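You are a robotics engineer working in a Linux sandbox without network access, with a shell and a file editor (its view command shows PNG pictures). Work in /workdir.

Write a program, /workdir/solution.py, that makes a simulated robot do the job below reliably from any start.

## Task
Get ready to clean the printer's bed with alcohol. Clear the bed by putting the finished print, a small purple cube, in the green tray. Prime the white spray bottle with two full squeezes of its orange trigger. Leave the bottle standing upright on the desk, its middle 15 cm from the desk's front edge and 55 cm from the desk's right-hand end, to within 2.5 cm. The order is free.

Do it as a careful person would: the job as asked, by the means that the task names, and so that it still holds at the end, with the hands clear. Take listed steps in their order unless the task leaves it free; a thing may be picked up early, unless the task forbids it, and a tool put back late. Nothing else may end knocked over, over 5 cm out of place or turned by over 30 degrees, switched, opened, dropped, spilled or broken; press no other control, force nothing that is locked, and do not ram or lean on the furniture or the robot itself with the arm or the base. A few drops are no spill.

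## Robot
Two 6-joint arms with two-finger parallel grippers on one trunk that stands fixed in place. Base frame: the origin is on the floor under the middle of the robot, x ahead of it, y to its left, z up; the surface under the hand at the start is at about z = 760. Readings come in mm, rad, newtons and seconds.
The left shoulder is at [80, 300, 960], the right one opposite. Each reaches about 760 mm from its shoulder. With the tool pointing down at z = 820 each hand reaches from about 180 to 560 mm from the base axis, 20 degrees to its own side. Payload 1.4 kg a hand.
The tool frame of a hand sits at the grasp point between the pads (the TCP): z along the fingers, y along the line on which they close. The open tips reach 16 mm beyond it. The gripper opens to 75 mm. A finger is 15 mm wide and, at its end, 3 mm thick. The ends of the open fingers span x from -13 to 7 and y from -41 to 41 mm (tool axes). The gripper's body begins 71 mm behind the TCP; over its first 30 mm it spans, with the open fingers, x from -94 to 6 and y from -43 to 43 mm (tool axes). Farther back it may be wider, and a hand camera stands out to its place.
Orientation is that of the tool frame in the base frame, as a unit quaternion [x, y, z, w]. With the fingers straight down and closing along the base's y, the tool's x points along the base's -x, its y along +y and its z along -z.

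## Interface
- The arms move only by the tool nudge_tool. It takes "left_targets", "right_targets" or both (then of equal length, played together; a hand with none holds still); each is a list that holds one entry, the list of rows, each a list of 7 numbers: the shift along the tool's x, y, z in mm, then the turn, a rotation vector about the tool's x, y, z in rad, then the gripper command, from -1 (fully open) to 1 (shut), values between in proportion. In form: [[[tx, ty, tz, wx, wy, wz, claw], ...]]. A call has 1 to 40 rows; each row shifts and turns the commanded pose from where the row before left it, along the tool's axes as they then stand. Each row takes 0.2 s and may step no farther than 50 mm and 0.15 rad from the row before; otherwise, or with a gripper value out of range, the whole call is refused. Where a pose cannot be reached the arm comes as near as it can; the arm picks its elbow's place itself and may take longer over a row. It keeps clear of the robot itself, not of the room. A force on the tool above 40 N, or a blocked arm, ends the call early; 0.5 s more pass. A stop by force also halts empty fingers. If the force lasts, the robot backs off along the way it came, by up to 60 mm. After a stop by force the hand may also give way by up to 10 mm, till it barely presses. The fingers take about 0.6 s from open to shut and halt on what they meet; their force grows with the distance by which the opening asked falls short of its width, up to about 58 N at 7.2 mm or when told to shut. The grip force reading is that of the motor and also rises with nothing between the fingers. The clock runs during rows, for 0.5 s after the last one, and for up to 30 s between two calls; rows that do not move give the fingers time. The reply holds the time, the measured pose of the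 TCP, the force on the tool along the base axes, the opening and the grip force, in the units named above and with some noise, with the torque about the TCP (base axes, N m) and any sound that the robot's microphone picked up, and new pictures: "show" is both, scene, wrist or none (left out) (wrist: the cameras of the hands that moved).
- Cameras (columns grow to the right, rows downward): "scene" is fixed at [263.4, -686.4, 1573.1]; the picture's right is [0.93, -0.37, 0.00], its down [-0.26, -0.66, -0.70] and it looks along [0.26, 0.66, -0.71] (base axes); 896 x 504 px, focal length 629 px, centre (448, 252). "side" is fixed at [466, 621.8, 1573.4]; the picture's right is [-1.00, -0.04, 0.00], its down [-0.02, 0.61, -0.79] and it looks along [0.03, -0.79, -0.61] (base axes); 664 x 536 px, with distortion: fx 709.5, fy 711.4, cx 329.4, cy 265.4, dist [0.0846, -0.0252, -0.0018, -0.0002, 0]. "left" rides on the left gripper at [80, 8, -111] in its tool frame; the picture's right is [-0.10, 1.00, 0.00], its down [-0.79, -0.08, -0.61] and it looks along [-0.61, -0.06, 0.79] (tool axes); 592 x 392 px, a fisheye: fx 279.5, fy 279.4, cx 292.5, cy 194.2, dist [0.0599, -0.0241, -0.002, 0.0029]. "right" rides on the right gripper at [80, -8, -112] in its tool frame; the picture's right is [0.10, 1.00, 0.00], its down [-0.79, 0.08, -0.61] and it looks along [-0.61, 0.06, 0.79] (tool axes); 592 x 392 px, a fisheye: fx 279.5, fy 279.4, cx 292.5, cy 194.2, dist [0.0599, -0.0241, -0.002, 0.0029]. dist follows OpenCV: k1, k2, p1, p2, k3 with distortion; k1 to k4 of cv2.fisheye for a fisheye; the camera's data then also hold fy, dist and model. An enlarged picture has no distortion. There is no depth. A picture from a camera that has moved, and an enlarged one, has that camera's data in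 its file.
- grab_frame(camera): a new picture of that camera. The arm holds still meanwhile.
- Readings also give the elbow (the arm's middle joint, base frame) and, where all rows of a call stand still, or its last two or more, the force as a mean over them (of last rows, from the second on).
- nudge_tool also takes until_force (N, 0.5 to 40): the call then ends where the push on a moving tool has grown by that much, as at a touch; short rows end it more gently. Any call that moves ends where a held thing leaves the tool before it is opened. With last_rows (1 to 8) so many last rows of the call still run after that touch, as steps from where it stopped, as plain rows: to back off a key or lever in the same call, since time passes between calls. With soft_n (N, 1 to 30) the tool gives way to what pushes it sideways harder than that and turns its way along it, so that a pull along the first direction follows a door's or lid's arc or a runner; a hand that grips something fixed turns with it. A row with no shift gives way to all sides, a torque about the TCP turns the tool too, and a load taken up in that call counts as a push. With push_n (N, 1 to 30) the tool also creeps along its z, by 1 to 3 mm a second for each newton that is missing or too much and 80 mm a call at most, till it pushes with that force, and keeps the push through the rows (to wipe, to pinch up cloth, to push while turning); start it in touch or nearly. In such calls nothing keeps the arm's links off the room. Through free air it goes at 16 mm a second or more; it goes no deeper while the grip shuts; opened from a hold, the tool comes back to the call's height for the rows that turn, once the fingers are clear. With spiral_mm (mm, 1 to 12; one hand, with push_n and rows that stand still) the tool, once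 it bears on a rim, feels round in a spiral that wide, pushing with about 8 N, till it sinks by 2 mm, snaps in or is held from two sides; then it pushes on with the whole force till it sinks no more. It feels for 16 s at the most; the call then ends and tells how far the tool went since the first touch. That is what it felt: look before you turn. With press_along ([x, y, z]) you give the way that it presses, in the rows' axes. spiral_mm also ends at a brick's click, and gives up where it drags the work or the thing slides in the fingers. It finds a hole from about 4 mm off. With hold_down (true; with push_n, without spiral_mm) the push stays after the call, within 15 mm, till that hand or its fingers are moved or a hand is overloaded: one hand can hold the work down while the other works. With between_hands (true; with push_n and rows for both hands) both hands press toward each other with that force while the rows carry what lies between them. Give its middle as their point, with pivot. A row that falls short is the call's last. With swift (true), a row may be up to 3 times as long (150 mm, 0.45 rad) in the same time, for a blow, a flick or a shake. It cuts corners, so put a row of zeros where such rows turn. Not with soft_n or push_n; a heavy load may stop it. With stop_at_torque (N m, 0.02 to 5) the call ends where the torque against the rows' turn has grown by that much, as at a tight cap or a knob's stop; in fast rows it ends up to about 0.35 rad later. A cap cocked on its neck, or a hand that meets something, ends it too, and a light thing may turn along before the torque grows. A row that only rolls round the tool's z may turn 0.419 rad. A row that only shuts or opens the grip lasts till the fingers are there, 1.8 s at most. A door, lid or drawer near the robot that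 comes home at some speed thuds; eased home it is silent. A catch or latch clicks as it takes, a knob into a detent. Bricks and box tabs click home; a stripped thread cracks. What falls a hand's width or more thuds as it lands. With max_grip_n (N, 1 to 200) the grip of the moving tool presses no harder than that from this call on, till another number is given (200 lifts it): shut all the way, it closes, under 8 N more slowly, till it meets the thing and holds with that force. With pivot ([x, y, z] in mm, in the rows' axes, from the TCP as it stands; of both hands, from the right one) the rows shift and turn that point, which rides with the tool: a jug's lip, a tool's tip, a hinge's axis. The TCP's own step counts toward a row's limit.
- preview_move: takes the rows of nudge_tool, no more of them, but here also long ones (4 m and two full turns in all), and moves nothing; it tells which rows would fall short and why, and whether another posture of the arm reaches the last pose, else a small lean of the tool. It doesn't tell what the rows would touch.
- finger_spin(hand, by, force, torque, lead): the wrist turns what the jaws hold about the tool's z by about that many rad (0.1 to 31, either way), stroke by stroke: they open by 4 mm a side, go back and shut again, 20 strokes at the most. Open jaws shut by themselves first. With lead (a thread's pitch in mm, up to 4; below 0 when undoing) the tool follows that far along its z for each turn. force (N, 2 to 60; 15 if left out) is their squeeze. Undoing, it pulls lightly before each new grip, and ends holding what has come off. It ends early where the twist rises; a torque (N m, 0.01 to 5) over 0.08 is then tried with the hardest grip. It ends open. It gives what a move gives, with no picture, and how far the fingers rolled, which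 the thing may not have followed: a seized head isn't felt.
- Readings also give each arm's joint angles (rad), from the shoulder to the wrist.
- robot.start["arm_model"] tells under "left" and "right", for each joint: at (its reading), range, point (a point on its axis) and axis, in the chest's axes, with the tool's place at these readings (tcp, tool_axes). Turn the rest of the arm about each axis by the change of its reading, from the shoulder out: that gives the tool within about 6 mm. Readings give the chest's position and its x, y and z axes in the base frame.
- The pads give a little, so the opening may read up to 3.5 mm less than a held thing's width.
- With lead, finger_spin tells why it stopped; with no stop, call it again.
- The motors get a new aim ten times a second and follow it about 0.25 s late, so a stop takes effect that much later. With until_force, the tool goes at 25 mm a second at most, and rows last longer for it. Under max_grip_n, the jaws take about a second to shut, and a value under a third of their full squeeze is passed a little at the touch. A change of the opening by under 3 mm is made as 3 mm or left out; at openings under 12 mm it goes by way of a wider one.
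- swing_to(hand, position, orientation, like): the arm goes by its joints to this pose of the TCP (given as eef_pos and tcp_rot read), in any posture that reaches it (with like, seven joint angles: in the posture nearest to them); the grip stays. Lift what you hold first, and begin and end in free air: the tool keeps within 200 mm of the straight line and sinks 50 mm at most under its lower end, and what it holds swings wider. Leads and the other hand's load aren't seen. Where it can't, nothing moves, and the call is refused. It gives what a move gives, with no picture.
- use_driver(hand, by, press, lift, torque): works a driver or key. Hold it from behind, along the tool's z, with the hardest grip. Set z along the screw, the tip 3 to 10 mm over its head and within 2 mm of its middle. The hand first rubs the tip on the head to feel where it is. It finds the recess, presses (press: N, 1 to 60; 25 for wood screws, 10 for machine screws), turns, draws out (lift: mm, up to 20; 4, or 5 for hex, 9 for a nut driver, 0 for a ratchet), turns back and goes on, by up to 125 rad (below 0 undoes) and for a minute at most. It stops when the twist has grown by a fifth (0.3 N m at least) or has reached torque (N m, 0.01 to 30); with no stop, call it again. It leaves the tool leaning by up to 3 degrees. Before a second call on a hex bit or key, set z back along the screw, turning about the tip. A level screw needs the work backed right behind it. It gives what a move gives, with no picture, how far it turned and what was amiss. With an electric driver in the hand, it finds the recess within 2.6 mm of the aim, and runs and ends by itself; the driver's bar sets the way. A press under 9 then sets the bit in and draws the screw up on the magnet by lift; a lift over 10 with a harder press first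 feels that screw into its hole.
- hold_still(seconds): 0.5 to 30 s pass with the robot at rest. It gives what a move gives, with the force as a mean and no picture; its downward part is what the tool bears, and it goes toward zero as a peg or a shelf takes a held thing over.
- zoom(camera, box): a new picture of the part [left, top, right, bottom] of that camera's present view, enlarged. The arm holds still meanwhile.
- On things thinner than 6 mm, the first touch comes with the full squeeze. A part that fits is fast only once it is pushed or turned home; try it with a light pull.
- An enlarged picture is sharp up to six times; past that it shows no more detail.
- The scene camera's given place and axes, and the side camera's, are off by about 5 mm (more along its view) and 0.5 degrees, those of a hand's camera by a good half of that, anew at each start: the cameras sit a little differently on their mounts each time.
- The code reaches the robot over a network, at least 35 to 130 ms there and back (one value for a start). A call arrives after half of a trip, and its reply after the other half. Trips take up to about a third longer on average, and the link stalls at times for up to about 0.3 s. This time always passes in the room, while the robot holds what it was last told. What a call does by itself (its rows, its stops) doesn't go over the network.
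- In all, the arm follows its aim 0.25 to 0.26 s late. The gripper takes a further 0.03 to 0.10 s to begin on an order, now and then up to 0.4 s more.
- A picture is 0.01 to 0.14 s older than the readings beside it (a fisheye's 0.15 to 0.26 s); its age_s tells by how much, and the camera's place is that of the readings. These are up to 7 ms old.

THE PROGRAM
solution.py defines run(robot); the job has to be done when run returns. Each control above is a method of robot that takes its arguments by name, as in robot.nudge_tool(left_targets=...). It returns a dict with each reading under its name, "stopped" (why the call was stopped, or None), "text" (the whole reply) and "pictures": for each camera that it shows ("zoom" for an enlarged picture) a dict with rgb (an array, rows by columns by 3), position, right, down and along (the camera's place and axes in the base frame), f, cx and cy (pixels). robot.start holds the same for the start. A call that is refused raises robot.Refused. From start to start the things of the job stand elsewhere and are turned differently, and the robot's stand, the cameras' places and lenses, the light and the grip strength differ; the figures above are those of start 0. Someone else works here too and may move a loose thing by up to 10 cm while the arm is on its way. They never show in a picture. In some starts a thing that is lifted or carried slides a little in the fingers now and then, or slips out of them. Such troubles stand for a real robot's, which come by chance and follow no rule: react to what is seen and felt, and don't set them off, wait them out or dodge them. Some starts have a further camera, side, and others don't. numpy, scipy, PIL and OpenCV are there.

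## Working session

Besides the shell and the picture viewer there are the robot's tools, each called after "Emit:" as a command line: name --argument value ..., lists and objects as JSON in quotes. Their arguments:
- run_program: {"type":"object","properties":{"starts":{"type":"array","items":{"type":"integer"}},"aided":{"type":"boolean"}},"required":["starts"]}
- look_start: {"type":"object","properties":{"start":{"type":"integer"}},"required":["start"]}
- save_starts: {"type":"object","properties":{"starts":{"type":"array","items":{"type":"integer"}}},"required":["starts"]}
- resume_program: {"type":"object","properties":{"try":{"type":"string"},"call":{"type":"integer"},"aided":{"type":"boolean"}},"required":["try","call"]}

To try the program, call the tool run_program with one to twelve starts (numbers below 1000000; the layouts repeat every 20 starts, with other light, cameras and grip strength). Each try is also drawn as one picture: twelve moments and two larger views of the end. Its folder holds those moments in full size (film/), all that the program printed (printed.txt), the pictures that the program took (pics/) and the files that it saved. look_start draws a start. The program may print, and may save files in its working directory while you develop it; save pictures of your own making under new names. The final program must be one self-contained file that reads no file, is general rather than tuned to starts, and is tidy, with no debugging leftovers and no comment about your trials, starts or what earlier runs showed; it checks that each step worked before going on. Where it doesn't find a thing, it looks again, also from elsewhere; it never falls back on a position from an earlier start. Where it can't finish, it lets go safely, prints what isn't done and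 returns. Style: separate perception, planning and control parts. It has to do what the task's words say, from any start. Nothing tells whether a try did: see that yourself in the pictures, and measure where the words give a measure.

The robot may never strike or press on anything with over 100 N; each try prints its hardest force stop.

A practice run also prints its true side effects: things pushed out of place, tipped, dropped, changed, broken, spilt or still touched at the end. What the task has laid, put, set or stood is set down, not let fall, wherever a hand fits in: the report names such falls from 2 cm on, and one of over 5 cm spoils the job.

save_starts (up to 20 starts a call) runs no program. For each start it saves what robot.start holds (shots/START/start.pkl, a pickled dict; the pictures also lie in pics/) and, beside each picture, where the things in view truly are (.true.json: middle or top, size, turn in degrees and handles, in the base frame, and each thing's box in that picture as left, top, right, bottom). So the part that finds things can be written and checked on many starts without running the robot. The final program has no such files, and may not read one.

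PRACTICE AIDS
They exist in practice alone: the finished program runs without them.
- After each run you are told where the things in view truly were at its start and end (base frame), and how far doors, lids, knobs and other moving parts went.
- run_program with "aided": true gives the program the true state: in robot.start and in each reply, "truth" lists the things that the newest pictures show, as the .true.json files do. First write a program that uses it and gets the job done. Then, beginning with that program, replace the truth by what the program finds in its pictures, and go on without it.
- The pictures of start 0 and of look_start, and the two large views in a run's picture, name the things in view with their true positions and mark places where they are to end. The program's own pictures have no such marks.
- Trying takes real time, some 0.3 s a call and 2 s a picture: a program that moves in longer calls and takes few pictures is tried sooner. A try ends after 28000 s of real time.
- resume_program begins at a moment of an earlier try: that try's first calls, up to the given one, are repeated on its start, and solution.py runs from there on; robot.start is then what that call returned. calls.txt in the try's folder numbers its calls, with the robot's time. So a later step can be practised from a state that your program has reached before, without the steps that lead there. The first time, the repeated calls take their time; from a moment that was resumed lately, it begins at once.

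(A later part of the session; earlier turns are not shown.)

```bash
cd /workdir; cat src/a_head.py
```

```text
"""Clear the printer's bed, stand the spray bottle in its place and prime it.

Lengths are in mm and angles in rad, in the robot's base frame unless stated.
The parts below are: shapes, perception, planning, control and the job itself.
"""
import itertools
from dataclasses import dataclass, field, replace

import cv2
import numpy as np
from scipy import ndimage
from scipy.spatial import ConvexHull
from scipy.spatial.transform import Rotation

DEG = np.pi / 180
UP = np.array([0.0, 0.0, 1.0])

DESK_Z = 760.0
GOAL_FROM_FRONT, GOAL_FROM_RIGHT, GOAL_TOLERANCE = 150.0, 550.0, 25.0
SQUEEZES = 2


class Trouble(Exception):
    """A step cannot be carried on."""


# =============================================================================
# Shapes: the sizes of the things and of the hand, as convex parts
# =============================================================================

def turn(vector):
    return cv2.Rodrigues(np.asarray(vector, float))[0]


def turn_vector(matrix):
    return Rotation.from_matrix(matrix).as_rotvec()


def unit(vectors):
    return vectors / (np.linalg.norm(vectors, axis=-1, keepdims=True) + 1e-12)


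def wrap(angle, period=2 * np.pi):
    return (angle + period / 2) % period - period / 2


def grid(*axes):
    return np.stack(np.meshgrid(*axes, indexing="ij"), -1).reshape(-1, len(axes)).astype(float)


def lathe(*rings):
    """Corners of an upright body from its rings: height, middle's x, half length, half width."""
    a = np.linspace(0, 2 * np.pi, 24, endpoint=False)
    return np.vstack([np.c_[x + rx * np.cos(a), ry * np.sin(a), np.full(24, z)] for z, x, rx, ry in rings])


def plate(profile, half_width):
    """Corners of a plate from its profile in x and z."""
    return np.array([(x, side * half_width, z) for x, z in profile for side in (-1, 1)], float)


def rounded_box(half_x, half_y, radius, low, high):
    a = np.linspace(0, np.pi / 2, 4)
    arc = np.c_[half_x - radius + radius * np.cos(a), half_y - radius + radius * np.sin(a)]
    return np.array([(sx * x, sy * y, z) for x, y in arc for sx, sy, z in grid((-1, 1), (-1, 1), (low, high))])


class Part:
    """A convex piece of one colour. Its weight says how far its outline is trusted."""

    def __init__(self, corners, colour=None, weight=1.0):
        self.corners, self.colour, self.weight = np.asarray(corners, float), colour, weight
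        self.planes = np.unique(ConvexHull(self.corners).equations.round(6), axis=0)

    def entry(self, eye, rays, pad=0.0):
        """How far each ray runs before it enters the part; infinite where it misses."""
        slope = rays @ self.planes[:, :3].T + 1e-12
        reach = (pad - self.planes[:, 3] - self.planes[:, :3] @ eye) / slope
        near = np.where(slope < 0, reach, 0).max(-1)
        far = np.where(slope > 0, reach, np.inf).min(-1)
        return np.where(near < far, near, np.inf)

    def rim(self, eye, spacing):
        """Points along the outline as seen from the eye, and their outward normals."""
        axis = unit(self.corners.mean(0) - eye)
        first = unit(np.cross(axis, [0.36, 0.48, 0.8]))
        seen = (self.corners - eye) @ np.c_[first, np.cross(axis, first), axis]
        flat = 1000 * seen[:, :2] / np.maximum(seen[:, 2:], 1.0)
        order = cv2.convexHull(flat.astype(np.float32), returnPoints=False).ravel()
        starts = self.corners[order]
        sides = np.roll(starts, -1, 0) - starts
        normals = unit(np.cross(sides, starts - eye))
        normals *= -np.sign(normals @ axis)[:, None]
        lengths = np.linalg.norm(np.cross(sides, unit(starts + sides / 2 - eye)), axis=1)
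        ends = np.cumsum(lengths)
        along = np.arange(spacing / 2, ends[-1], spacing)
        side = np.searchsorted(ends, along)
        share = 1 - (ends[side] - along) / lengths[side]
        return starts[side] + share[:, None] * sides[side], normals[side]


@dataclass(frozen=True)
class Shape:
    parts: tuple
    spacing: float
    yaw_doubt: float = 15 * DEG

    def outline(self, eye):
        """Visible outline points in the shape's own frame: places, normals, colours, weights."""
        found = []
        for part in self.parts:
            if not part.weight:
                continue
            points, normals = part.rim(eye, self.spacing)
            rays = unit(points + 0.8 * normals - eye)
            ranges = np.linalg.norm(points - eye, axis=1)
            keep = np.ones(len(points), bool)
            for other in self.parts:
                if other is not part:
                    entry = other.entry(eye, rays)
                    keep &= np.isinf(entry) if other.colour == part.colour else entry > ranges - 1
            count = keep.sum()
            found.append((points[keep], normals[keep], np.full(count, part.colour), np.full(count, part.weight)))
        return [np.concatenate(column) for column in zip(*found)]


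@dataclass(frozen=True)
class Thing:
    """A shape standing upright: the middle of its foot, its turn, the height of what it
    stands on (None while it is held), and the share of its outline that a picture bore out."""
    shape: Shape
    place: np.ndarray
    yaw: float = 0.0
    level: float | None = DESK_Z
    match: float = 0.0

    @property
    def axes(self):
        return turn(self.yaw * UP)

    def to_world(self, points):
        return self.place + np.asarray(points, float) @ self.axes.T

    def to_own(self, points):
        return (np.asarray(points, float) - self.place) @ self.axes


class DeskShape(Shape):
    """The front edge and the right-hand end of the desk's top, from their corner."""

    def outline(self, eye):
        front, end = np.arange(10, 900, self.spacing), np.arange(10, 330, self.spacing)
        points = np.vstack([grid([0], front, [0]), grid(end, [0], [0])])
        sides = np.repeat([[0.0, 1, 0], [-1, 0, 0]], [len(front), len(end)], axis=0)
        return points, unit(np.cross(points - eye, sides)) * -1, np.full(len(points), WOOD), np.ones(len(points))


PURPLE, GREEN, ORANGE, WHITE, WOOD, DARK = range(6)

DESK = DeskShape((), 6.0, 1.0 * DEG)

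CUBE_SIZE = 20.0
CUBE = Shape((Part(grid((-10, 10), (-10, 10), (0, CUBE_SIZE)), PURPLE),), 1.2)

TRAY_HALF, TRAY_RIM, TRAY_FLOOR, TRAY_WALL = np.array([100.0, 85.0]), 30.0, 4.0, 4.0
TRAY = Shape((Part(rounded_box(*TRAY_HALF, 8, 0, TRAY_RIM), GREEN),), 5.0)

BED_HALF, BED_Z = np.array([120.0, 117.5]), DESK_Z + 148
BED = Shape((Part(grid((-BED_HALF[0], BED_HALF[0]), (-BED_HALF[1], BED_HALF[1]), (-1, 0)), DARK),), 6.0, 1.0 * DEG)

# The bottle's x runs from its axis toward the nozzle.
BOTTLE_HEIGHT, BOTTLE_MIDDLE = 225.0, np.array([4.5, 0.0, 0.0])
COLLAR_RADIUS, COLLAR_Z = 16.5, 173.0
TRIGGER_PIVOT, TRIGGER_FRONT, TRIGGER_STROKE = np.array([36.5, 0.0, 203.0]), 47.0, 20 * DEG
BOTTLE_TRUNK = (
    Part(lathe((164, 0, 16.5, 16.5), (182, 0, 16.5, 16.5)), ORANGE),
    Part(lathe((182, 0, 11, 11), (195, 0, 11, 11)), ORANGE),
    Part(lathe((134, -0.5, 14, 14), (164, -0.5, 14, 14)), WHITE, 0.5),
    Part(lathe((0, -3, 34, 24.5), (6, -3.5, 41.5, 26.5), (79.5, -2.5, 41.5, 26.5), (91, -2.5, 38, 25),
               (138, -0.5, 14, 14)), WHITE, 0.5),
)
BOTTLE_HEAD = (
    Part(plate([(45, 207), (59, 207), (59, 221), (45, 221)], 7.7), ORANGE),
    Part(plate([(-16.5, 193), (12, 195), (45, 204), (45, 223.5), (43.5, 225), (-18, 225), (-29, 219.5)], 11), WHITE, 0.5),
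    Part(plate([(-39.5, 188), (-34, 182.7), (-16.5, 193), (-29, 219.5)], 11), WHITE, 0.5),
)
TRIGGER = (
    plate([(32, 201), (41.4, 201), (47, 175), (41, 175)], 6.5),
    plate([(41, 175), (47, 175), (43.4, 156), (38.7, 156)], 6.5),
)


def trigger_parts(pulled):
    swing = turn([0, pulled, 0])
    return tuple(Part(TRIGGER_PIVOT + (piece - TRIGGER_PIVOT) @ swing.T, ORANGE) for piece in TRIGGER)


BOTTLE = Shape(BOTTLE_TRUNK + BOTTLE_HEAD + trigger_parts(0.0), 2.5)

FULL_OPENING = 75.0
CAMERA_IN_TOOL, CAMERA_TILT = np.array([80.0, 0.0, -111.0]), 37.7 * DEG
# Sections of a finger in the tool's frame: z, the x of its slanted edge, its thickness.
FINGER_SECTIONS = ((16, -5.5, 3), (-12, -30, 7), (-33, -50, 16), (-45, -65, 22), (-55, -95, 27), (-72, -95, 27))
FINGER_BACK = 6.5


def hand_parts(opening):
    """The fingers and the gripper's body in the tool's frame."""
    parts = [Part(grid((-97, 6), (-48, 48), (-100, -68))), Part(grid((-73, -15), (-29, 29), (-200, -100)))]
    for side in (-1, 1):
        for sections in (FINGER_SECTIONS[:3], FINGER_SECTIONS[2:]):
            parts.append(Part([(x, side * (opening / 2 + y), z) for z, edge, thick in sections
                               for x in (FINGER_BACK, edge) for y in (0, thick)]))
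    return parts
```

```bash
cd /workdir; cat src/b_percep.py
```

```text
# =============================================================================
# Perception: find the things in pictures by fitting their outlines
# =============================================================================

@dataclass(frozen=True)
class PoseError:
    """How a camera or hand truly lies against its reading: a turn about its pivot and a shift."""
    twist: np.ndarray = field(default_factory=lambda: np.zeros(3))
    shift: np.ndarray = field(default_factory=lambda: np.zeros(3))


class View:
    """A picture with its camera model. A hand's camera also gives the tool's pose and opening."""

    def __init__(self, picture, tool=None, opening=None, error=None):
        self.rgb = picture["rgb"].astype(np.float32)
        self.size = np.array(self.rgb.shape[1::-1])
        self.origin = np.array(picture["position"], float)
        self.axes = Rotation.from_matrix(np.c_[picture["right"], picture["down"], picture["along"]]).as_matrix()
        self.focal = np.array([picture["f"], picture.get("fy", picture["f"])], float)
        self.centre = np.array([picture["cx"], picture["cy"]], float) - PIXEL_MIDDLE
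        self.fisheye = picture.get("model") == "fisheye"
        self.dist = np.array(picture.get("dist", np.zeros(5)), float)
        self.tool, self.opening, self.error = tool, opening, error or PoseError()
        self.pivot = self.origin if tool is None else tool[0]
        self.doubt = 0.5 * DEG if tool is None else 3.5 * DEG
        self.maps = colour_maps(self.rgb)

    @property
    def eye(self):
        return self.pivot + self.error.shift + turn(self.error.twist) @ (self.origin - self.pivot)

    def project(self, points, error=None):
        error = error or self.error
        seen = ((points - self.pivot - error.shift) @ turn(error.twist) + self.pivot - self.origin) @ self.axes
        if self.fisheye:
            across = np.hypot(seen[..., :1], seen[..., 1:2]) + 1e-9
            angle = np.minimum(np.arctan2(across, seen[..., 2:]), 1.6)
            flat = seen[..., :2] / across * angle * self._stretch(angle ** 2)
        else:
            flat = np.clip(seen[..., :2] / np.maximum(seen[..., 2:], 1e-3), -9, 9)
            flat = flat * self._stretch(np.minimum((flat ** 2).sum(-1, keepdims=True), 1.5))
        return flat * self.focal + self.centre

    def _stretch(self, square):
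        terms = self.dist if self.fisheye else self.dist[[0, 1, 4]]
        return np.polyval(np.r_[terms[::-1], 1], square)

    def rays(self, pixels):
        flat = (np.asarray(pixels, float) - self.centre) / self.focal
        bent = np.linalg.norm(flat, axis=-1, keepdims=True) + 1e-9
        straight = bent
        for _ in range(10):
            straight = bent / self._stretch(straight ** 2)
        angle = straight if self.fisheye else np.arctan(straight)
        seen = np.concatenate([flat / bent * np.sin(angle), np.cos(angle)], -1)
        return seen @ (turn(self.error.twist) @ self.axes).T

    def on_level(self, pixels, height):
        """Where the pixels' rays meet a level plane."""
        rays = self.rays(pixels)
        return self.eye + rays * (height - self.eye[2]) / np.minimum(rays[..., 2:], -1e-3)

    def in_frame(self, pixels, border=2):
        inside = ((pixels >= border) & (pixels < self.size - 1 - border)).all(-1)
        if self.fisheye:
            inside &= np.linalg.norm((pixels - self.centre) / self.focal, axis=-1) < 1.08
        return inside

    def shows(self, points):
        """Whether the points lie in the picture and not behind the camera's own hand."""
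        shown = self.in_frame(self.project(points))
        if self.tool is not None:
            place, axes = self.tool
            rays = unit(points - self.eye) @ turn(self.error.twist) @ axes
            for part in hand_parts(self.opening):
                shown &= np.isinf(part.entry((self.origin - place) @ axes, rays, pad=2.5))
        return shown

    def scale(self, point):
        """Pixels per mm at that point."""
        ray = unit(point - self.eye)
        first = unit(np.cross(ray, [0.36, 0.48, 0.8]))
        steps = self.project(point + np.array([first, np.cross(ray, first)])) - self.project(point)
        return float(np.linalg.norm(steps, axis=1).mean())

    def colour_at(self, pixels, colours):
        cols, rows = np.moveaxis(np.clip(np.rint(pixels), 0, self.size - 1).astype(int), -1, 0)
        return self.maps[colours, rows, cols]

    def rgb_at(self, pixels):
        spots = pixels.reshape(len(pixels), -1, 2).astype(np.float32)
        values = cv2.remap(self.rgb, spots, None, cv2.INTER_LINEAR, borderMode=cv2.BORDER_REPLICATE)
        return values.reshape(*pixels.shape[:-1], 3)


PIXEL_MIDDLE = 0.5


def likeness(rgb):
    """How much each colour shows, from log ratios so that the light's strength drops out.

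    A step of about one is a plain edge of that colour.
    """
    r, g, b = np.moveaxis(np.log(rgb + 10), -1, 0)
    return np.stack([
        np.clip(np.minimum(r - g, 0.6 * (b - g)), 0.02, 0.3) / 0.2,
        np.clip(g - np.maximum(r, b), -0.05, 0.3) / 0.25,
        np.clip(np.minimum(r - b, 4 * (r - g) + 0.2), 0.2, 1.8) / 0.5,
        np.minimum(np.minimum(r, g), b) / 0.4,
        (r + g) / 0.4,
        -np.maximum(r, g) / 0.5,
    ])


def colour_maps(rgb):
    return likeness(cv2.GaussianBlur(rgb, (0, 0), 0.8))


def visible_outline(view, thing):
    points, normals, colours, weights = thing.shape.outline(thing.to_own(view.eye))
    shown = view.shows(thing.to_world(points))
    return points[shown], normals[shown], colours[shown], weights[shown], weights.sum()


def contrast(view, thing, places, gap):
    """For each place, how well the thing's outline there parts its colours from the surround."""
    points, normals, colours, weights = thing.shape.outline(thing.to_own(view.eye))
    sides = np.stack([points - gap * normals, points + gap * normals]) @ thing.axes.T
    pixels = view.project(np.asarray(places)[:, None, None] + sides)
    values = view.colour_at(pixels, colours)
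    steps = np.clip(values[:, 0] - values[:, 1], -0.5, 1) * view.in_frame(pixels).all(1)
    return steps @ weights / weights.sum()


def trace_edges(view, points, normals, colours, reach):
    """Search across the outline for its edge. Gives pixels, pixel normals and edge strengths."""
    pixels = view.project(points)
    along = unit(view.project(points + 0.3 * unit(np.cross(normals, points - view.eye))) - pixels)
    across = along[:, ::-1] * [1, -1]
    across *= np.sign(((view.project(points + 0.3 * normals) - pixels) * across).sum(1))[:, None]
    step = max(0.5, reach / 24)
    offsets = step * np.arange(-np.ceil(reach / step) - 6, np.ceil(reach / step) + 7)
    lanes = pixels[:, None, None] + offsets[:, None, None] * across[:, None, None]
    lanes = lanes + np.array([-1.2, 0, 1.2])[:, None] * along[:, None, None]
    rgb = view.rgb_at(lanes).mean(2)
    rows = np.arange(len(points))
    fall = -ndimage.gaussian_filter1d(likeness(rgb)[colours, rows], 2.2, axis=1, order=1, mode="nearest") * 5.5
    fall *= view.in_frame(lanes[:, :, 1], 1)
    best = 6 + np.argmax((fall * (1 - 0.5 * (offsets / reach) ** 2))[:, 6:-6], axis=1)
    near = best[:, None] + np.arange(-4, 5)
    change = np.gradient(rgb, axis=1)[rows[:, None], near]
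    pull = np.maximum((change * change.sum(1, keepdims=True)).sum(-1), 0) ** 2 + 1e-9
    found = (offsets[near] * pull).sum(1) / pull.sum(1)
    return pixels + found[:, None] * across, across, fall[rows, best]


def solve_robustly(residuals, start, prior, doubt, weights, width):
    """Gauss-Newton with Cauchy weights on the residuals and a Gaussian prior on the values."""
    values = start.copy()
    for _ in range(6):
        now = residuals(values)
        slopes = np.array([(residuals(values + 1e-3 * d * e) - now) / 1e-3
                           for d, e in zip(doubt, np.eye(len(values)))]).T
        trust = weights / (1 + (now / width) ** 2) / (2 * width) ** 2
        normal = slopes.T @ (trust[:, None] * slopes) + np.eye(len(values))
        values -= doubt * np.linalg.solve(normal, slopes.T @ (trust * now) + (values - prior) / doubt)
    return values


def fit(view, things, reach):
    """Fit the things, and the view's pose error, to the edges within reach (mm) of their outlines."""
    camera = np.r_[view.error.twist, view.error.shift[2]]
    values = np.concatenate([camera] + [[*t.place, t.yaw] for t in things])
    prior = np.concatenate([camera] + [[*t.place[:2], t.level or t.place[2], t.yaw] for t in things])
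    doubt = np.concatenate([[view.doubt] * 3, [8.0]] + [[30, 30, 0.3 if t.level else 30, t.shape.yaw_doubt] for t in things])

    def error_of(trial):
        return PoseError(trial[:3], trial[3] * UP)

    def posed(trial):
        return [replace(t, place=v[:3], yaw=v[3]) for t, v in zip(things, trial[4:].reshape(-1, 4))]

    def residuals(trial):
        world = np.vstack([t.to_world(own) for t, own in zip(posed(trial), samples)])
        return ((view.project(world, error_of(trial)) - targets) * across).sum(1)

    for share in (1, 0.7, 0.45, 0.25, 0.12, 0.06):
        samples, traced, totals = [], [], []
        for thing in posed(values):
            points, normals, colours, weights, total = visible_outline(view, thing)
            if len(points) < 8:
                return [replace(t, match=0.0) for t in things]
            world = thing.to_world(points)
            scale = view.scale(world.mean(0))
            pixels = max(3.0, reach * share * scale)
            found, normal, strength = trace_edges(view, world, normals @ thing.axes.T, colours, pixels)
            samples.append(points)
            totals.append(max(weights.sum(), 0.4 * total))
            traced.append((found, normal, weights * np.clip(strength / 0.3 - 0.3, 0, 1),
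                           np.full(len(points), max(0.6, pixels / 5, 0.35 * scale))))
        targets, across, weights, widths = (np.concatenate(column) for column in zip(*traced))
        values = solve_robustly(residuals, values, prior, doubt, weights, widths)
        view.error = error_of(values)
    hits = np.split(weights * (np.abs(residuals(values)) < 2 * widths), np.cumsum([len(s) for s in samples])[:-1])
    return [replace(t, match=float(hit.sum() / total)) for t, hit, total in zip(posed(values), hits, totals)]


def best_guess(view, guesses, gap):
    """Of (thing, places) pairs, the thing at the place where it stands out most, and how much."""
    best = (None, -1.0)
    for thing, places in guesses:
        scores = contrast(view, thing, places, gap)
        if scores.max() > best[1]:
            best = (replace(thing, place=places[scores.argmax()]), float(scores.max()))
    return best


def best_fit(view, things, reach, least):
    """Fit each guess by itself and keep the best that is good enough, with its pose error."""
    before, best = view.error, (least, None, view.error)
    for thing in things:
        view.error = before
        fitted, = fit(view, [thing], reach)
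        if fitted.match > best[0] and np.linalg.norm(view.error.twist) < 3 * view.doubt + 1 * DEG:
            best = (fitted.match, fitted, view.error)
    view.error = best[2]
    return best[1]


def spots_on_ray(view, pixel, height, ranges):
    """Those spots along a pixel's ray that may lie at that height, within the arms' reach."""
    spots = view.eye + ranges[:, None] * view.rays(pixel)
    near = np.abs(spots[:, 2] - height) < 15 + 1.8 * view.doubt * ranges
    return spots[near & (spots[:, 0] > 250) & (spots[:, 0] < 850) & (np.abs(spots[:, 1]) < 600)]


def colour_peaks(view, colour, count):
    """Pixels in the middle of patches that stand out in that colour, at any size."""
    peaks, image = [], view.maps[colour]
    for size in 1, 2, 4, 8:
        small = cv2.resize(image, None, fx=1 / size, fy=1 / size, interpolation=cv2.INTER_AREA)
        blobs = cv2.GaussianBlur(small, (0, 0), 2.5) - cv2.GaussianBlur(small, (0, 0), 7)
        rows, cols = np.nonzero((blobs == ndimage.maximum_filter(blobs, 7)) & (blobs > 0.12))
        peaks += [(blobs[r, c], (np.array([c, r]) + 0.5) * size - 0.5, size) for r, c in zip(rows, cols)]
    return [peak[1:] for peak in sorted(peaks, key=lambda peak: -peak[0])[:count]]


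def find_bottle(view):
    """The upright bottle, searched from its orange collar."""
    trunk, seeds = Shape(BOTTLE_TRUNK, 5.0), []
    for pixel, size in colour_peaks(view, ORANGE, 80):
        spots = spots_on_ray(view, pixel, DESK_Z + COLLAR_Z, 90 * 1.04 ** np.arange(80))
        spots = np.array([s for s in spots if 4 < 2 * COLLAR_RADIUS * view.scale(s) / size < 24])
        if len(spots):
            feet = (spots[:, None] - grid([0], [0], COLLAR_Z + np.array([-4, 2, 8]))).reshape(-1, 3)
            facing = np.arctan2(*(feet[0] - view.eye)[1::-1])
            guesses = [(Thing(trunk, feet[len(feet) // 2], facing + yaw), feet) for yaw in (0, np.pi / 2)]
            seeds.append(best_guess(view, guesses, 5.0))
    guesses = []
    for seed, _ in sorted(seeds, key=lambda seed: -seed[1])[:3]:
        ray = seed.place + COLLAR_Z * UP - view.eye
        moves = grid((-0.08, -0.04, 0, 0.04, 0.08), (-4, 0, 4), (-4, 0, 4))
        feet = seed.place + moves @ np.array([ray, unit(np.cross(ray, UP)), UP])
        turned = [(Thing(replace(BOTTLE, spacing=4.0), seed.place, yaw), feet) for yaw in np.arange(0, 360, 20) * DEG]
        guesses.append(replace(best_guess(view, turned, 3.0)[0], shape=BOTTLE))
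    return best_fit(view, guesses, 8.0, 0.5)


def find_cube(view, levels):
    """The purple cube, on a surface at one of these heights (None: at any height)."""
    count, labels, stats, middles = cv2.connectedComponentsWithStats((view.maps[PURPLE] > 0.95).astype(np.uint8))
    guesses = []
    for index in 1 + np.argsort(-stats[1:, cv2.CC_STAT_AREA])[:15]:
        area, (wide, high) = stats[index, cv2.CC_STAT_AREA], stats[index, 2:4]
        if area < 20 or area < 0.25 * wide * high:
            continue
        ray = view.rays(middles[index])
        ranges = 100 * view.scale(view.eye + 100 * ray) * 1.2 * CUBE_SIZE / np.sqrt(area) * 1.05 ** np.arange(-10, 6)
        for level in levels:
            if level is None:
                spots = view.eye + ranges[:, None] * ray
            else:
                spots = spots_on_ray(view, middles[index], level + CUBE_SIZE / 2, ranges)
            if len(spots):
                moves = grid((-3, 0, 3), (-3, 0, 3)) @ np.array([unit(np.cross(ray, UP)), UP])
                feet = (spots[:, None] + moves).reshape(-1, 3) - CUBE_SIZE / 2 * UP
                turned = [(Thing(CUBE, feet[len(feet) // 2], yaw, level), feet) for yaw in np.arange(0, 90, 15) * DEG]
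                guesses.append(best_guess(view, turned, 2.5))
    guesses = [thing for thing, score in sorted(guesses, key=lambda guess: -guess[1])[:3] if score > 0.4]
    return best_fit(view, guesses, 4.0, 0.55)


def find_tray(view):
    rows, cols = np.nonzero(view.maps[GREEN, ::3, ::3] > 0.7)
    spots = view.on_level(3.0 * np.c_[cols, rows], DESK_Z + TRAY_RIM / 2)
    spots = spots[(spots[:, 0] > 200) & (spots[:, 0] < 900) & (np.abs(spots[:, 1]) < 700)]
    if len(spots) < 40:
        return None
    middle = np.r_[np.median(spots[:, :2], axis=0), DESK_Z]
    steps = np.arange(-84, 85, 12)
    rough = [(Thing(TRAY, middle, yaw), middle + grid(steps, steps, [0])) for yaw in np.arange(0, 180, 8) * DEG]
    guess, _ = best_guess(view, rough, 9.0)
    return best_fit(view, [guess, replace(guess, yaw=guess.yaw + np.pi / 2)], 22.0, 0.5)


def map_tray(view, tray):
    """Distance to the nearest part in the tray, on a 1 mm grid in the tray's frame."""
    own = grid(*(np.arange(-half, half + 1) for half in TRAY_HALF), [TRAY_FLOOR])
    shape = (2 * TRAY_HALF + 1).astype(int)
    rgb = view.rgb_at(view.project(tray.to_world(own)).reshape(*shape, 2))
    rgb = cv2.GaussianBlur(rgb, (0, 0), 1.0)
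    eye = tray.to_own(view.eye)
    at_rim = own + (eye - own) * (TRAY_RIM - TRAY_FLOOR) / (eye[2] - TRAY_FLOOR)

    def inside(points, margin):
        return (np.abs(points[:, :2]) < TRAY_HALF - margin).all(1).reshape(shape)

    foreign = (likeness(rgb)[GREEN] < 0.5) & inside(own, TRAY_WALL + 2)
    rough = np.hypot(*np.gradient(np.log(rgb[..., 1] + 10))) > 0.06
    rough &= inside(own, TRAY_WALL + 6) & inside(at_rim, TRAY_WALL + 6)
    taken = ndimage.binary_opening(foreign | rough, np.ones((2, 2)))
    taken |= ndimage.binary_fill_holes(ndimage.binary_closing(taken, iterations=4))
    return ndimage.distance_transform_edt(~taken)


def strongest_line(steps, slopes):
    """The line (row at the middle column, slope) along which a map's steps add up most."""
    columns = np.arange(steps.shape[1]) - steps.shape[1] // 2
    rows = np.arange(steps.shape[0])[:, None, None] + np.rint(slopes[:, None] * columns).astype(int)
    sums = steps[np.clip(rows, 0, len(steps) - 1), np.arange(steps.shape[1])].sum(-1)
    row, slope = np.unravel_index(sums.argmax(), sums.shape)
    return row, slopes[slope]


def find_desk(view):
    """The desk's front right corner: where its light top ends above the darker floor."""
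    xs, ys = np.arange(180, 800, 2.0), np.arange(-850, 150, 2.0)
    spots = grid(xs, ys, [DESK_Z])
    rgb = view.rgb_at(view.project(spots).reshape(len(xs), len(ys), 2))
    shown = view.shows(spots).reshape(len(xs), len(ys))
    r, g, b = np.moveaxis(np.log(cv2.GaussianBlur(rgb, (0, 0), 1.0) + 10), -1, 0)
    wood = shown & (r - g > 0.08) & (r - b > 0.25)
    slopes = np.arange(-0.12, 0.121, 0.004)

    def steps(axis):
        rise = np.roll(r + g, -2, axis) - np.roll(r + g, 2, axis)
        return np.clip(rise, -0.2, 0.6) * np.roll(wood, -3, axis) * np.roll(shown, 3, axis)

    row, slope = strongest_line(steps(0), slopes)
    front = xs[row] + slope * (ys - ys[len(ys) // 2])
    on_desk = (xs[:, None] > front) & (xs[:, None] < front + 300) & (ys < -200)
    column, lean = strongest_line((steps(1) * on_desk).T, slopes)
    right = ys[column] + lean * (front[column] - xs[len(xs) // 2])
    return Thing(DESK, np.array([np.interp(right, ys, front), right, DESK_Z]), -slope)


def find_bed(views, cube):
    """The printer's bed: the dark square under the cube that all the views agree on."""
    places = np.r_[cube.place[:2], BED_Z] + grid(np.arange(-120, 121, 5), np.arange(-120, 121, 5), [0])
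    bed = Thing(BED, places[len(places) // 2], 0.0, BED_Z)
    scores = sum(contrast(view, bed, places, 8.0) for view in views)
    return replace(bed, place=places[scores.argmax()])
```

```bash
cd /workdir; cat dev.py lib.py tr.py exp.py t7.py; cat solution.py
```

```text
import glob,pickle,sys,types
def build(parts='ab'):
    return ''.join(open(f).read() for f in sorted(glob.glob('/workdir/src/*.py')) if f.split('/')[-1][0] in parts)
open('/workdir/built.py','w').write(build('abcde'))
from built import *
def load(n,run='005'):
    D={}; last=None
    for r in pickle.load(open(f'/workdir/runs/{run}_start{n}/log.pkl','rb')):
        if 'left_eef_pos' in r: last=r
        if 'tag' in r: D[r['tag']]={**last,**r}
    return D
def hview(D,tag):
    r=D[tag]; b=D[tag.replace('_z','')]; h=list(b['pictures'])[0]
    return View(list(r['pictures'].values())[0],(np.array(b[h+'_eef_pos']),Rotation.from_quat(b[h+'_tcp_rot']).as_matrix()),b[h+'_gripper_width'])
def tthing(k,what):
    if what=='cube': t=k['test cube']; return Thing(CUBE,np.array(t['centre'])-[0,0,10],t['yaw']*DEG,t['centre'][2]-10)
    if what=='tray': t=k['finished parts tray']; return Thing(TRAY,np.array(t['centre'])-[0,0,15],t['yaw']*DEG)
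    if what=='desk': t=k['oak desk']; return Thing(DESK,np.array(t['centre'])+[-416,-905,380.],0)
    if what=='bed': t=k['oak desk']; return Thing(BED,np.array(t['centre'])+[-35,-594,528.],0,908.)
    if what=='bottle':
        t=k['alcohol spray']; a=t['yaw']*DEG; return Thing(BOTTLE,np.r_[t['centre'][0]+9.5*np.cos(a),t['centre'][1]+9.5*np.sin(a),760.],a-np.pi)
def draw(v,things,k=1,flip=True):
    im=cv2.resize(v.rgb[...,::-1].astype(np.uint8),None,fx=k,fy=k,interpolation=cv2.INTER_CUBIC)
    for t in things:
        if t is None: continue
        p=visible_outline(v,t)[0]
        for u in v.project(t.to_world(p)): cv2.circle(im,tuple(np.rint((u+.5)*k-.5).astype(int)),1,(255,255,0),-1)
    return im[::-1,::-1].copy() if flip and v.tool is not None else im
def es(v): return 'E[%.1f %.1f %.1f|%.0f]'%(*(v.error.twist/DEG),v.error.shift[2])
def ts(t,T):
    if t is None: return 'None'
    per={id(CUBE):np.pi/2,id(TRAY):np.pi}.get(id(T.shape),2*np.pi); d=t.place-T.place
    return f'({d[0]:.0f},{d[1]:.0f},{d[2]:.0f} y{wrap(t.yaw-T.yaw,per)/DEG:.0f} m{t.match:.2f})'
def tile(ims,nx,h):
    ims=[cv2.resize(i,(int(i.shape[1]*h/i.shape[0]),h),interpolation=cv2.INTER_AREA) for i in ims]
    rows=[np.hstack(ims[i:i+nx]) for i in range(0,len(ims),nx)]; W=max(r.shape[1] for r in rows)
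    return np.vstack([np.pad(r,((0,0),(0,W-r.shape[1]),(0,0))) for r in rows])
import numpy as np, cv2, json, pickle
from scipy.spatial.transform import Rotation as Rot
from scipy.optimize import least_squares
class Cam:
    def __init__(s,p):
        s.p=np.array(p['position'],float); R=np.array([p['right'],p['down'],p['along']],float).T
        u,_,v=np.linalg.svd(R); s.R=u@v
        s.f=np.array([p['f'],p.get('fy',p['f'])]); s.c=np.array([p['cx'],p['cy']]); s.model=p.get('model'); s.d=np.array(p.get('dist',[0]*5),float); s.rgb=p.get('rgb')
    def proj(s,P,R=None,p=None):
        R=s.R if R is None else R; p=s.p if p is None else p
        X=(np.asarray(P,float)-p)@R
        if s.model=='fisheye':
            r=np.hypot(X[...,0],X[...,1])+1e-9; t=np.arctan2(r,X[...,2]); k=s.d
            td=t*(1+k[0]*t**2+k[1]*t**4+k[2]*t**6+k[3]*t**8)
            return X[...,:2]*(td/r)[...,None]*s.f+s.c
        x=X[...,0]/X[...,2]; y=X[...,1]/X[...,2]; r2=x*x+y*y; k=s.d
        g=1+k[0]*r2+k[1]*r2**2+k[4]*r2**3
        return np.stack([x*g+2*k[2]*x*y+k[3]*(r2+2*x*x),y*g+k[2]*(r2+2*y*y)+2*k[3]*x*y],-1)*s.f+s.c
    def ray(s,uv):
        m=(np.asarray(uv,float)-s.c)/s.f
        if s.model=='fisheye':
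            td=np.hypot(m[...,0],m[...,1])+1e-9; t=td.copy(); k=s.d
            for _ in range(12): t=td/(1+k[0]*t**2+k[1]*t**4+k[2]*t**6+k[3]*t**8)
            v=np.concatenate([m*(np.sin(t)/td)[...,None],np.cos(t)[...,None]],-1)
        else:
            x,y=m[...,0].copy(),m[...,1].copy(); k=s.d
            for _ in range(8):
                r2=x*x+y*y; g=1+k[0]*r2+k[1]*r2**2+k[4]*r2**3
                x,y=(m[...,0]-2*k[2]*x*y-k[3]*(r2+2*x*x))/g,(m[...,1]-k[2]*(r2+2*y*y)-2*k[3]*x*y)/g
            v=np.stack([x,y,np.ones_like(x)],-1); v/=np.linalg.norm(v,axis=-1,keepdims=True)
        return v@s.R.T
    def onz(s,uv,z):
        d=s.ray(uv); return s.p+d*((z-s.p[2])/d[...,2])[...,None]
def corners(t):
    c=np.array(t['centre']); h=np.array(t['size'])/2; R=Rot.from_euler('z',t['yaw'],degrees=True).as_matrix()
    return c+(np.array([[a,b,d] for a in(-1,1) for b in(-1,1) for d in(-1,1)])*h)@R.T
E=[(0,1),(2,3),(4,5),(6,7),(0,2),(1,3),(4,6),(5,7),(0,4),(1,5),(2,6),(3,7)]
def drawbox(im,cam,t,col,sc=1):
    C=corners(t)
    for a,b in E:
        P=C[a]+np.linspace(0,1,60)[:,None]*(C[b]-C[a]); ok=((P-cam.p)@cam.R)[:,2]>20
        if ok.sum()>1: cv2.polylines(im,[np.round(cam.proj(P[ok])*sc).astype(np.int32)],False,col,1)
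class Kin:
    def __init__(s,m,chest=(0,0,960)):
        s.at=np.array(m['at']); s.rng=np.array(m['range']); s.pt=np.array(m['point'])+chest; s.ax=np.array(m['axis']); s.tcp=np.array(m['tcp'])+chest; s.R=np.array(m['tool_axes']).T
        s.J=[0,1,3,4,5,6]
    def fk(s,q,pts=False):
        R=np.eye(3); t=np.zeros(3); P=[];A=[]
        for j in s.J:
            P.append(R@s.pt[j]+t); a=s.ax[j]/np.linalg.norm(s.ax[j]); A.append(R@a)
            Rj=Rot.from_rotvec(a*(q[j]-s.at[j])).as_matrix()
            t=t+R@(s.pt[j]-Rj@s.pt[j]); R=R@Rj
        if pts: return R@s.tcp+t,R@s.R,np.array(P),np.array(A)
        return R@s.tcp+t,R@s.R
    def ik(s,p,R,q0=None):
        q=np.array(s.at if q0 is None else q0,float)
        for _ in range(100):
            pp,RR,P,A=s.fk(q,True)
            e=np.r_[p-pp,200*Rot.from_matrix(R@RR.T).as_rotvec()]
            if np.linalg.norm(e)<.05: break
            J=np.vstack([np.cross(A,pp-P).T,200*A.T])
            dq=np.linalg.solve(J.T@J+100*np.eye(6),J.T@e); dq*=min(1,.3/np.abs(dq).max())
            q[s.J]+=dq; q=np.clip(q,s.rng[:,0],s.rng[:,1])
        return q,np.linalg.norm(e)
def toolR(yaw,pitch,roll=0):
    "yaw of approach, pitch below horizontal (90 = down), degrees"
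    D=np.diag([-1.,1,-1])
    return Rot.from_euler('z',yaw,degrees=True).as_matrix()@Rot.from_euler('y',pitch-90,degrees=True).as_matrix()@D@Rot.from_euler('z',roll,degrees=True).as_matrix()
import json,pickle,numpy as np,glob
def truth(i):
    out={}
    L=[]
    for c in ['scene','side','left','right']:
        try: t=json.load(open(f'/workdir/shots/{i}/pics/000_{c}.true.json'))['things']
        except: continue
        for x in t:
            if not any(y['name']==x['name'] and y['centre']==x['centre'] for y in L): L.append(x)
    return L
def named(i):
    L=truth(i); o={}
    for x in L:
        n=x['name']
        if n=='test cube' and x['centre'][2]>850: o['cube']=x
        if n=='finished parts tray': o['tray']=x
        if n=='alcohol spray': o['bottle']=x
        if n=='alcohol spray trigger': o['trig']=x
        if n=='oak desk': o['desk']=x
    return o
def start(i): return pickle.load(open(f'/workdir/shots/{i}/start.pkl','rb'))
from lib import *
import pickle
def pose(r,h): return np.array(r[h+'_eef_pos']),Rot.from_quat(r[h+'_tcp_rot']).as_matrix()
def rows(p0,R0,p1,R1,g,step=25,ang=.1):
    w=Rot.from_matrix(R0.T@R1).as_rotvec(); n=max(1,int(np.ceil(max(np.linalg.norm(p1-p0)/step,np.linalg.norm(w)/ang))))
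    out=[];R=R0
    for i in range(n):
        out.append([*map(float,R.T@(p1-p0)/n),*map(float,w/n),g]); R=R@Rot.from_rotvec(w/n).as_matrix()
    return out
class X:
    def __init__(s,robot):
        s.robot=robot; s.r=robot.start; s.LOG=[s.r]; s.cmd={h:pose(s.r,h) for h in('left','right')}; s.g={'left':-1,'right':-1}
    def go(s,h,p,R=None,g=None,show='none',step=25,wait=0,**k):
        p=np.array(p,float); R=s.cmd[h][1] if R is None else R
        if g is not None: s.g[h]=g
        r=s.robot.nudge_tool(**{h+'_targets':[rows(*s.cmd[h],p,R,s.g[h],step)+[[0]*6+[s.g[h]]]*wait]},show=show,**k); s.cmd[h]=(p,R); s.LOG.append(r); s.r=r
        pp,RR=pose(r,h); print(len(s.LOG)-1,r['t'],h,p.round(),np.round(pp-p,1),np.round(np.degrees(Rot.from_matrix(RR@R.T).as_rotvec()),1),'F',r[h+'_wrist_force'],'w',r[h+'_gripper_width'],r[h+'_gripper_force'],r['stopped'] or ''); return r
    def zoom(s,c,box):
        r=s.robot.zoom(camera=c,box=[int(b) for b in box]); s.LOG.append(r); return r
    def grab(s,c):
        r=s.robot.grab_frame(camera=c); s.LOG.append(r); return r
    def zoomat(s,c,P,h):
        cam=Cam(s.robot.start['pictures'][c]); u=cam.proj(P); k=h*cam.f[0]/np.linalg.norm(cam.p-P)
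        H,W=cam.rgb.shape[:2]; return s.zoom(c,[max(0,u[0]-k),max(0,u[1]-k),min(W,u[0]+k),min(H,u[1]+k)])
    def save(s): pickle.dump(s.LOG,open('log.pkl','wb'))
from dev import *
import time
ims=[]
for n in [21,23,27,29,31,35]:
    D=load(n); K=D['over']['known']; t0=time.time()
    v=hview(D,'over'); tr=find_tray(v); d=find_desk(v); o=ts(tr,tthing(K,'tray'))+' d0'+ts(d,tthing(K,'desk'))
    d,tr=fit(v,[d,tr],12); T=tthing(K,'desk'); TT=tthing(K,'tray')
    print(n,'over',o,'desk',ts(d,T),'tray',ts(tr,TT),es(v),'rel',np.round(d.to_own(tr.place)-T.to_own(TT.place),1))
    v=hview(D,'tray_z'); tr=find_tray(v); print('   tray_z',ts(tr,TT),es(v),end=' ')
    m=map_tray(v,tr); own=grid(*(np.arange(-h,h+1) for h in TRAY_HALF),[TRAY_FLOOR]); im=v.rgb_at(v.project(tr.to_world(own)).reshape(*m.shape,2))[...,::-1].astype(np.uint8).copy()
    im[(m>0)&(m<1.5)]=(255,255,255); ims.append(im)
    v=hview(D,'bed'); c=find_cube(v,[BED_Z,DESK_Z]); print('cube',ts(c,tthing(K,'cube')),es(v),'bed',ts(find_bed([v],c),tthing(K,'bed')) if c else '', 'bot',ts(find_bottle(hview(D,'bed')),tthing(K,'bottle')))
    print('   ',end='')
    for tag in ['cube0','cube0_z','cube1','cube1_z']:
        v=hview(D,tag); print(tag,ts(find_cube(v,[BED_Z,DESK_Z]),tthing(D[tag]['known'],'cube')),es(v),end=' ')
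    print('\n   ',end='')
    for tag in ['bottle0','bottle1','bottle1_z','bottle2_z']:
        v=hview(D,tag); print(tag,ts(find_bottle(v),tthing(D[tag]['known'],'bottle')),es(v),end=' ')
    print(round(time.time()-t0))
cv2.imwrite('pics/a.png',tile(ims,6,300))
import sys,os; sys.path.insert(0,'/workdir')
from exp import *
def run(robot):
    x=X(robot); known={}
    def upd():
        for t in x.r['truth']:
            n=t['name']
            if n=='test cube' and t['centre'][2]<850: continue
            if n in known and np.abs(np.array(known[n]['centre'])-t['centre']).max()>3 and n in('test cube','alcohol spray','finished parts tray'): print('MOVED',n,known[n]['centre'],known[n]['yaw'],t['centre'],t['yaw'])
            known[n]=t
    upd(); C=lambda n: np.array(known[n]['centre'])
    K={h:Kin(robot.start['arm_model'][h]) for h in('left','right')}
    def snap(h,tag,P=None,half=0):
        x.r=x.grab(h); x.r['tag']=tag; upd(); x.r['known']=dict(known)
        if P is not None:
            cam=Cam(x.r['pictures'][h]); u=cam.proj(P); k=half*280/np.linalg.norm(P-cam.p)
            r=x.zoom(h,[max(0,u[0]-k),max(0,u[1]-k),min(592,u[0]+k),min(392,u[1]+k)]); r['tag']=tag+'_z'; r['known']=dict(known)
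    def campose(c,yaw,pitch):
        R=toolR(yaw,pitch); return np.array(c,float)-R@[80,0,-111],R
    def lookat(h,T,rng,deps,off):
        b=np.array([60,300 if h=='left' else -300]); az=np.arctan2(T[1]-b[1],T[0]-b[0])
        for d in deps:
            a=np.radians(d); c=T-rng*np.array([np.cos(a)*np.cos(az),np.cos(a)*np.sin(az),-np.sin(a)])
            p,R=campose(c,np.degrees(az),d+37.7-off)
            if K[h].ik(p+[12,0,12],R,[0,.6,0,1.2,.5,1.57,0])[1]<1: return p,R
    x.go('left',x.cmd['left'][0]+[0,0,150]); x.go('left',[300,330,1060],toolR(0,60))
    front=C('oak desk')[0]-416
    x.go('right',*campose([min(front-35,350),-230,1140],0,90),wait=1); snap('right','over')
    x.go('right',*lookat('right',C('finished parts tray'),400,range(75,30,-5),17),wait=1); snap('right','tray',C('finished parts tray'),150)
    x.go('right',*campose([400,-200,1130],10,60),wait=1); snap('right','bed')
    for k in range(2):
        c=C('test cube'); az=np.degrees(np.arctan2(c[1]+300,c[0]-60))
        for pitch in range(45,10,-5):
            if K['right'].ik(c+[15,0,50],toolR(az,pitch),[0,1.2,0,1,0,1.57,0])[1]<1: break
        x.go('right',c+([-60,0,100],[-10,0,50])[k],toolR(az,pitch),wait=1); snap('right','cube%d'%k,C('test cube'),40)
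    x.go('right',c+[-100,0,120]);x.go('right',*campose([min(front-35,350),-230,1140],0,90))
    for k in range(3):
        b=C('alcohol spray')+[0,10,44]
        if k==0: x.go('left',[min(b[0]-140,450),b[1],1020],toolR(0,40),wait=1)
        else: x.go('left',b+[(0,-80,-45)[k],0,0],toolR(0,3),wait=1)
        snap('left','bottle%d'%k,C('alcohol spray')+[0,0,55],85)
    snap('right','over2')
    x.save()
```

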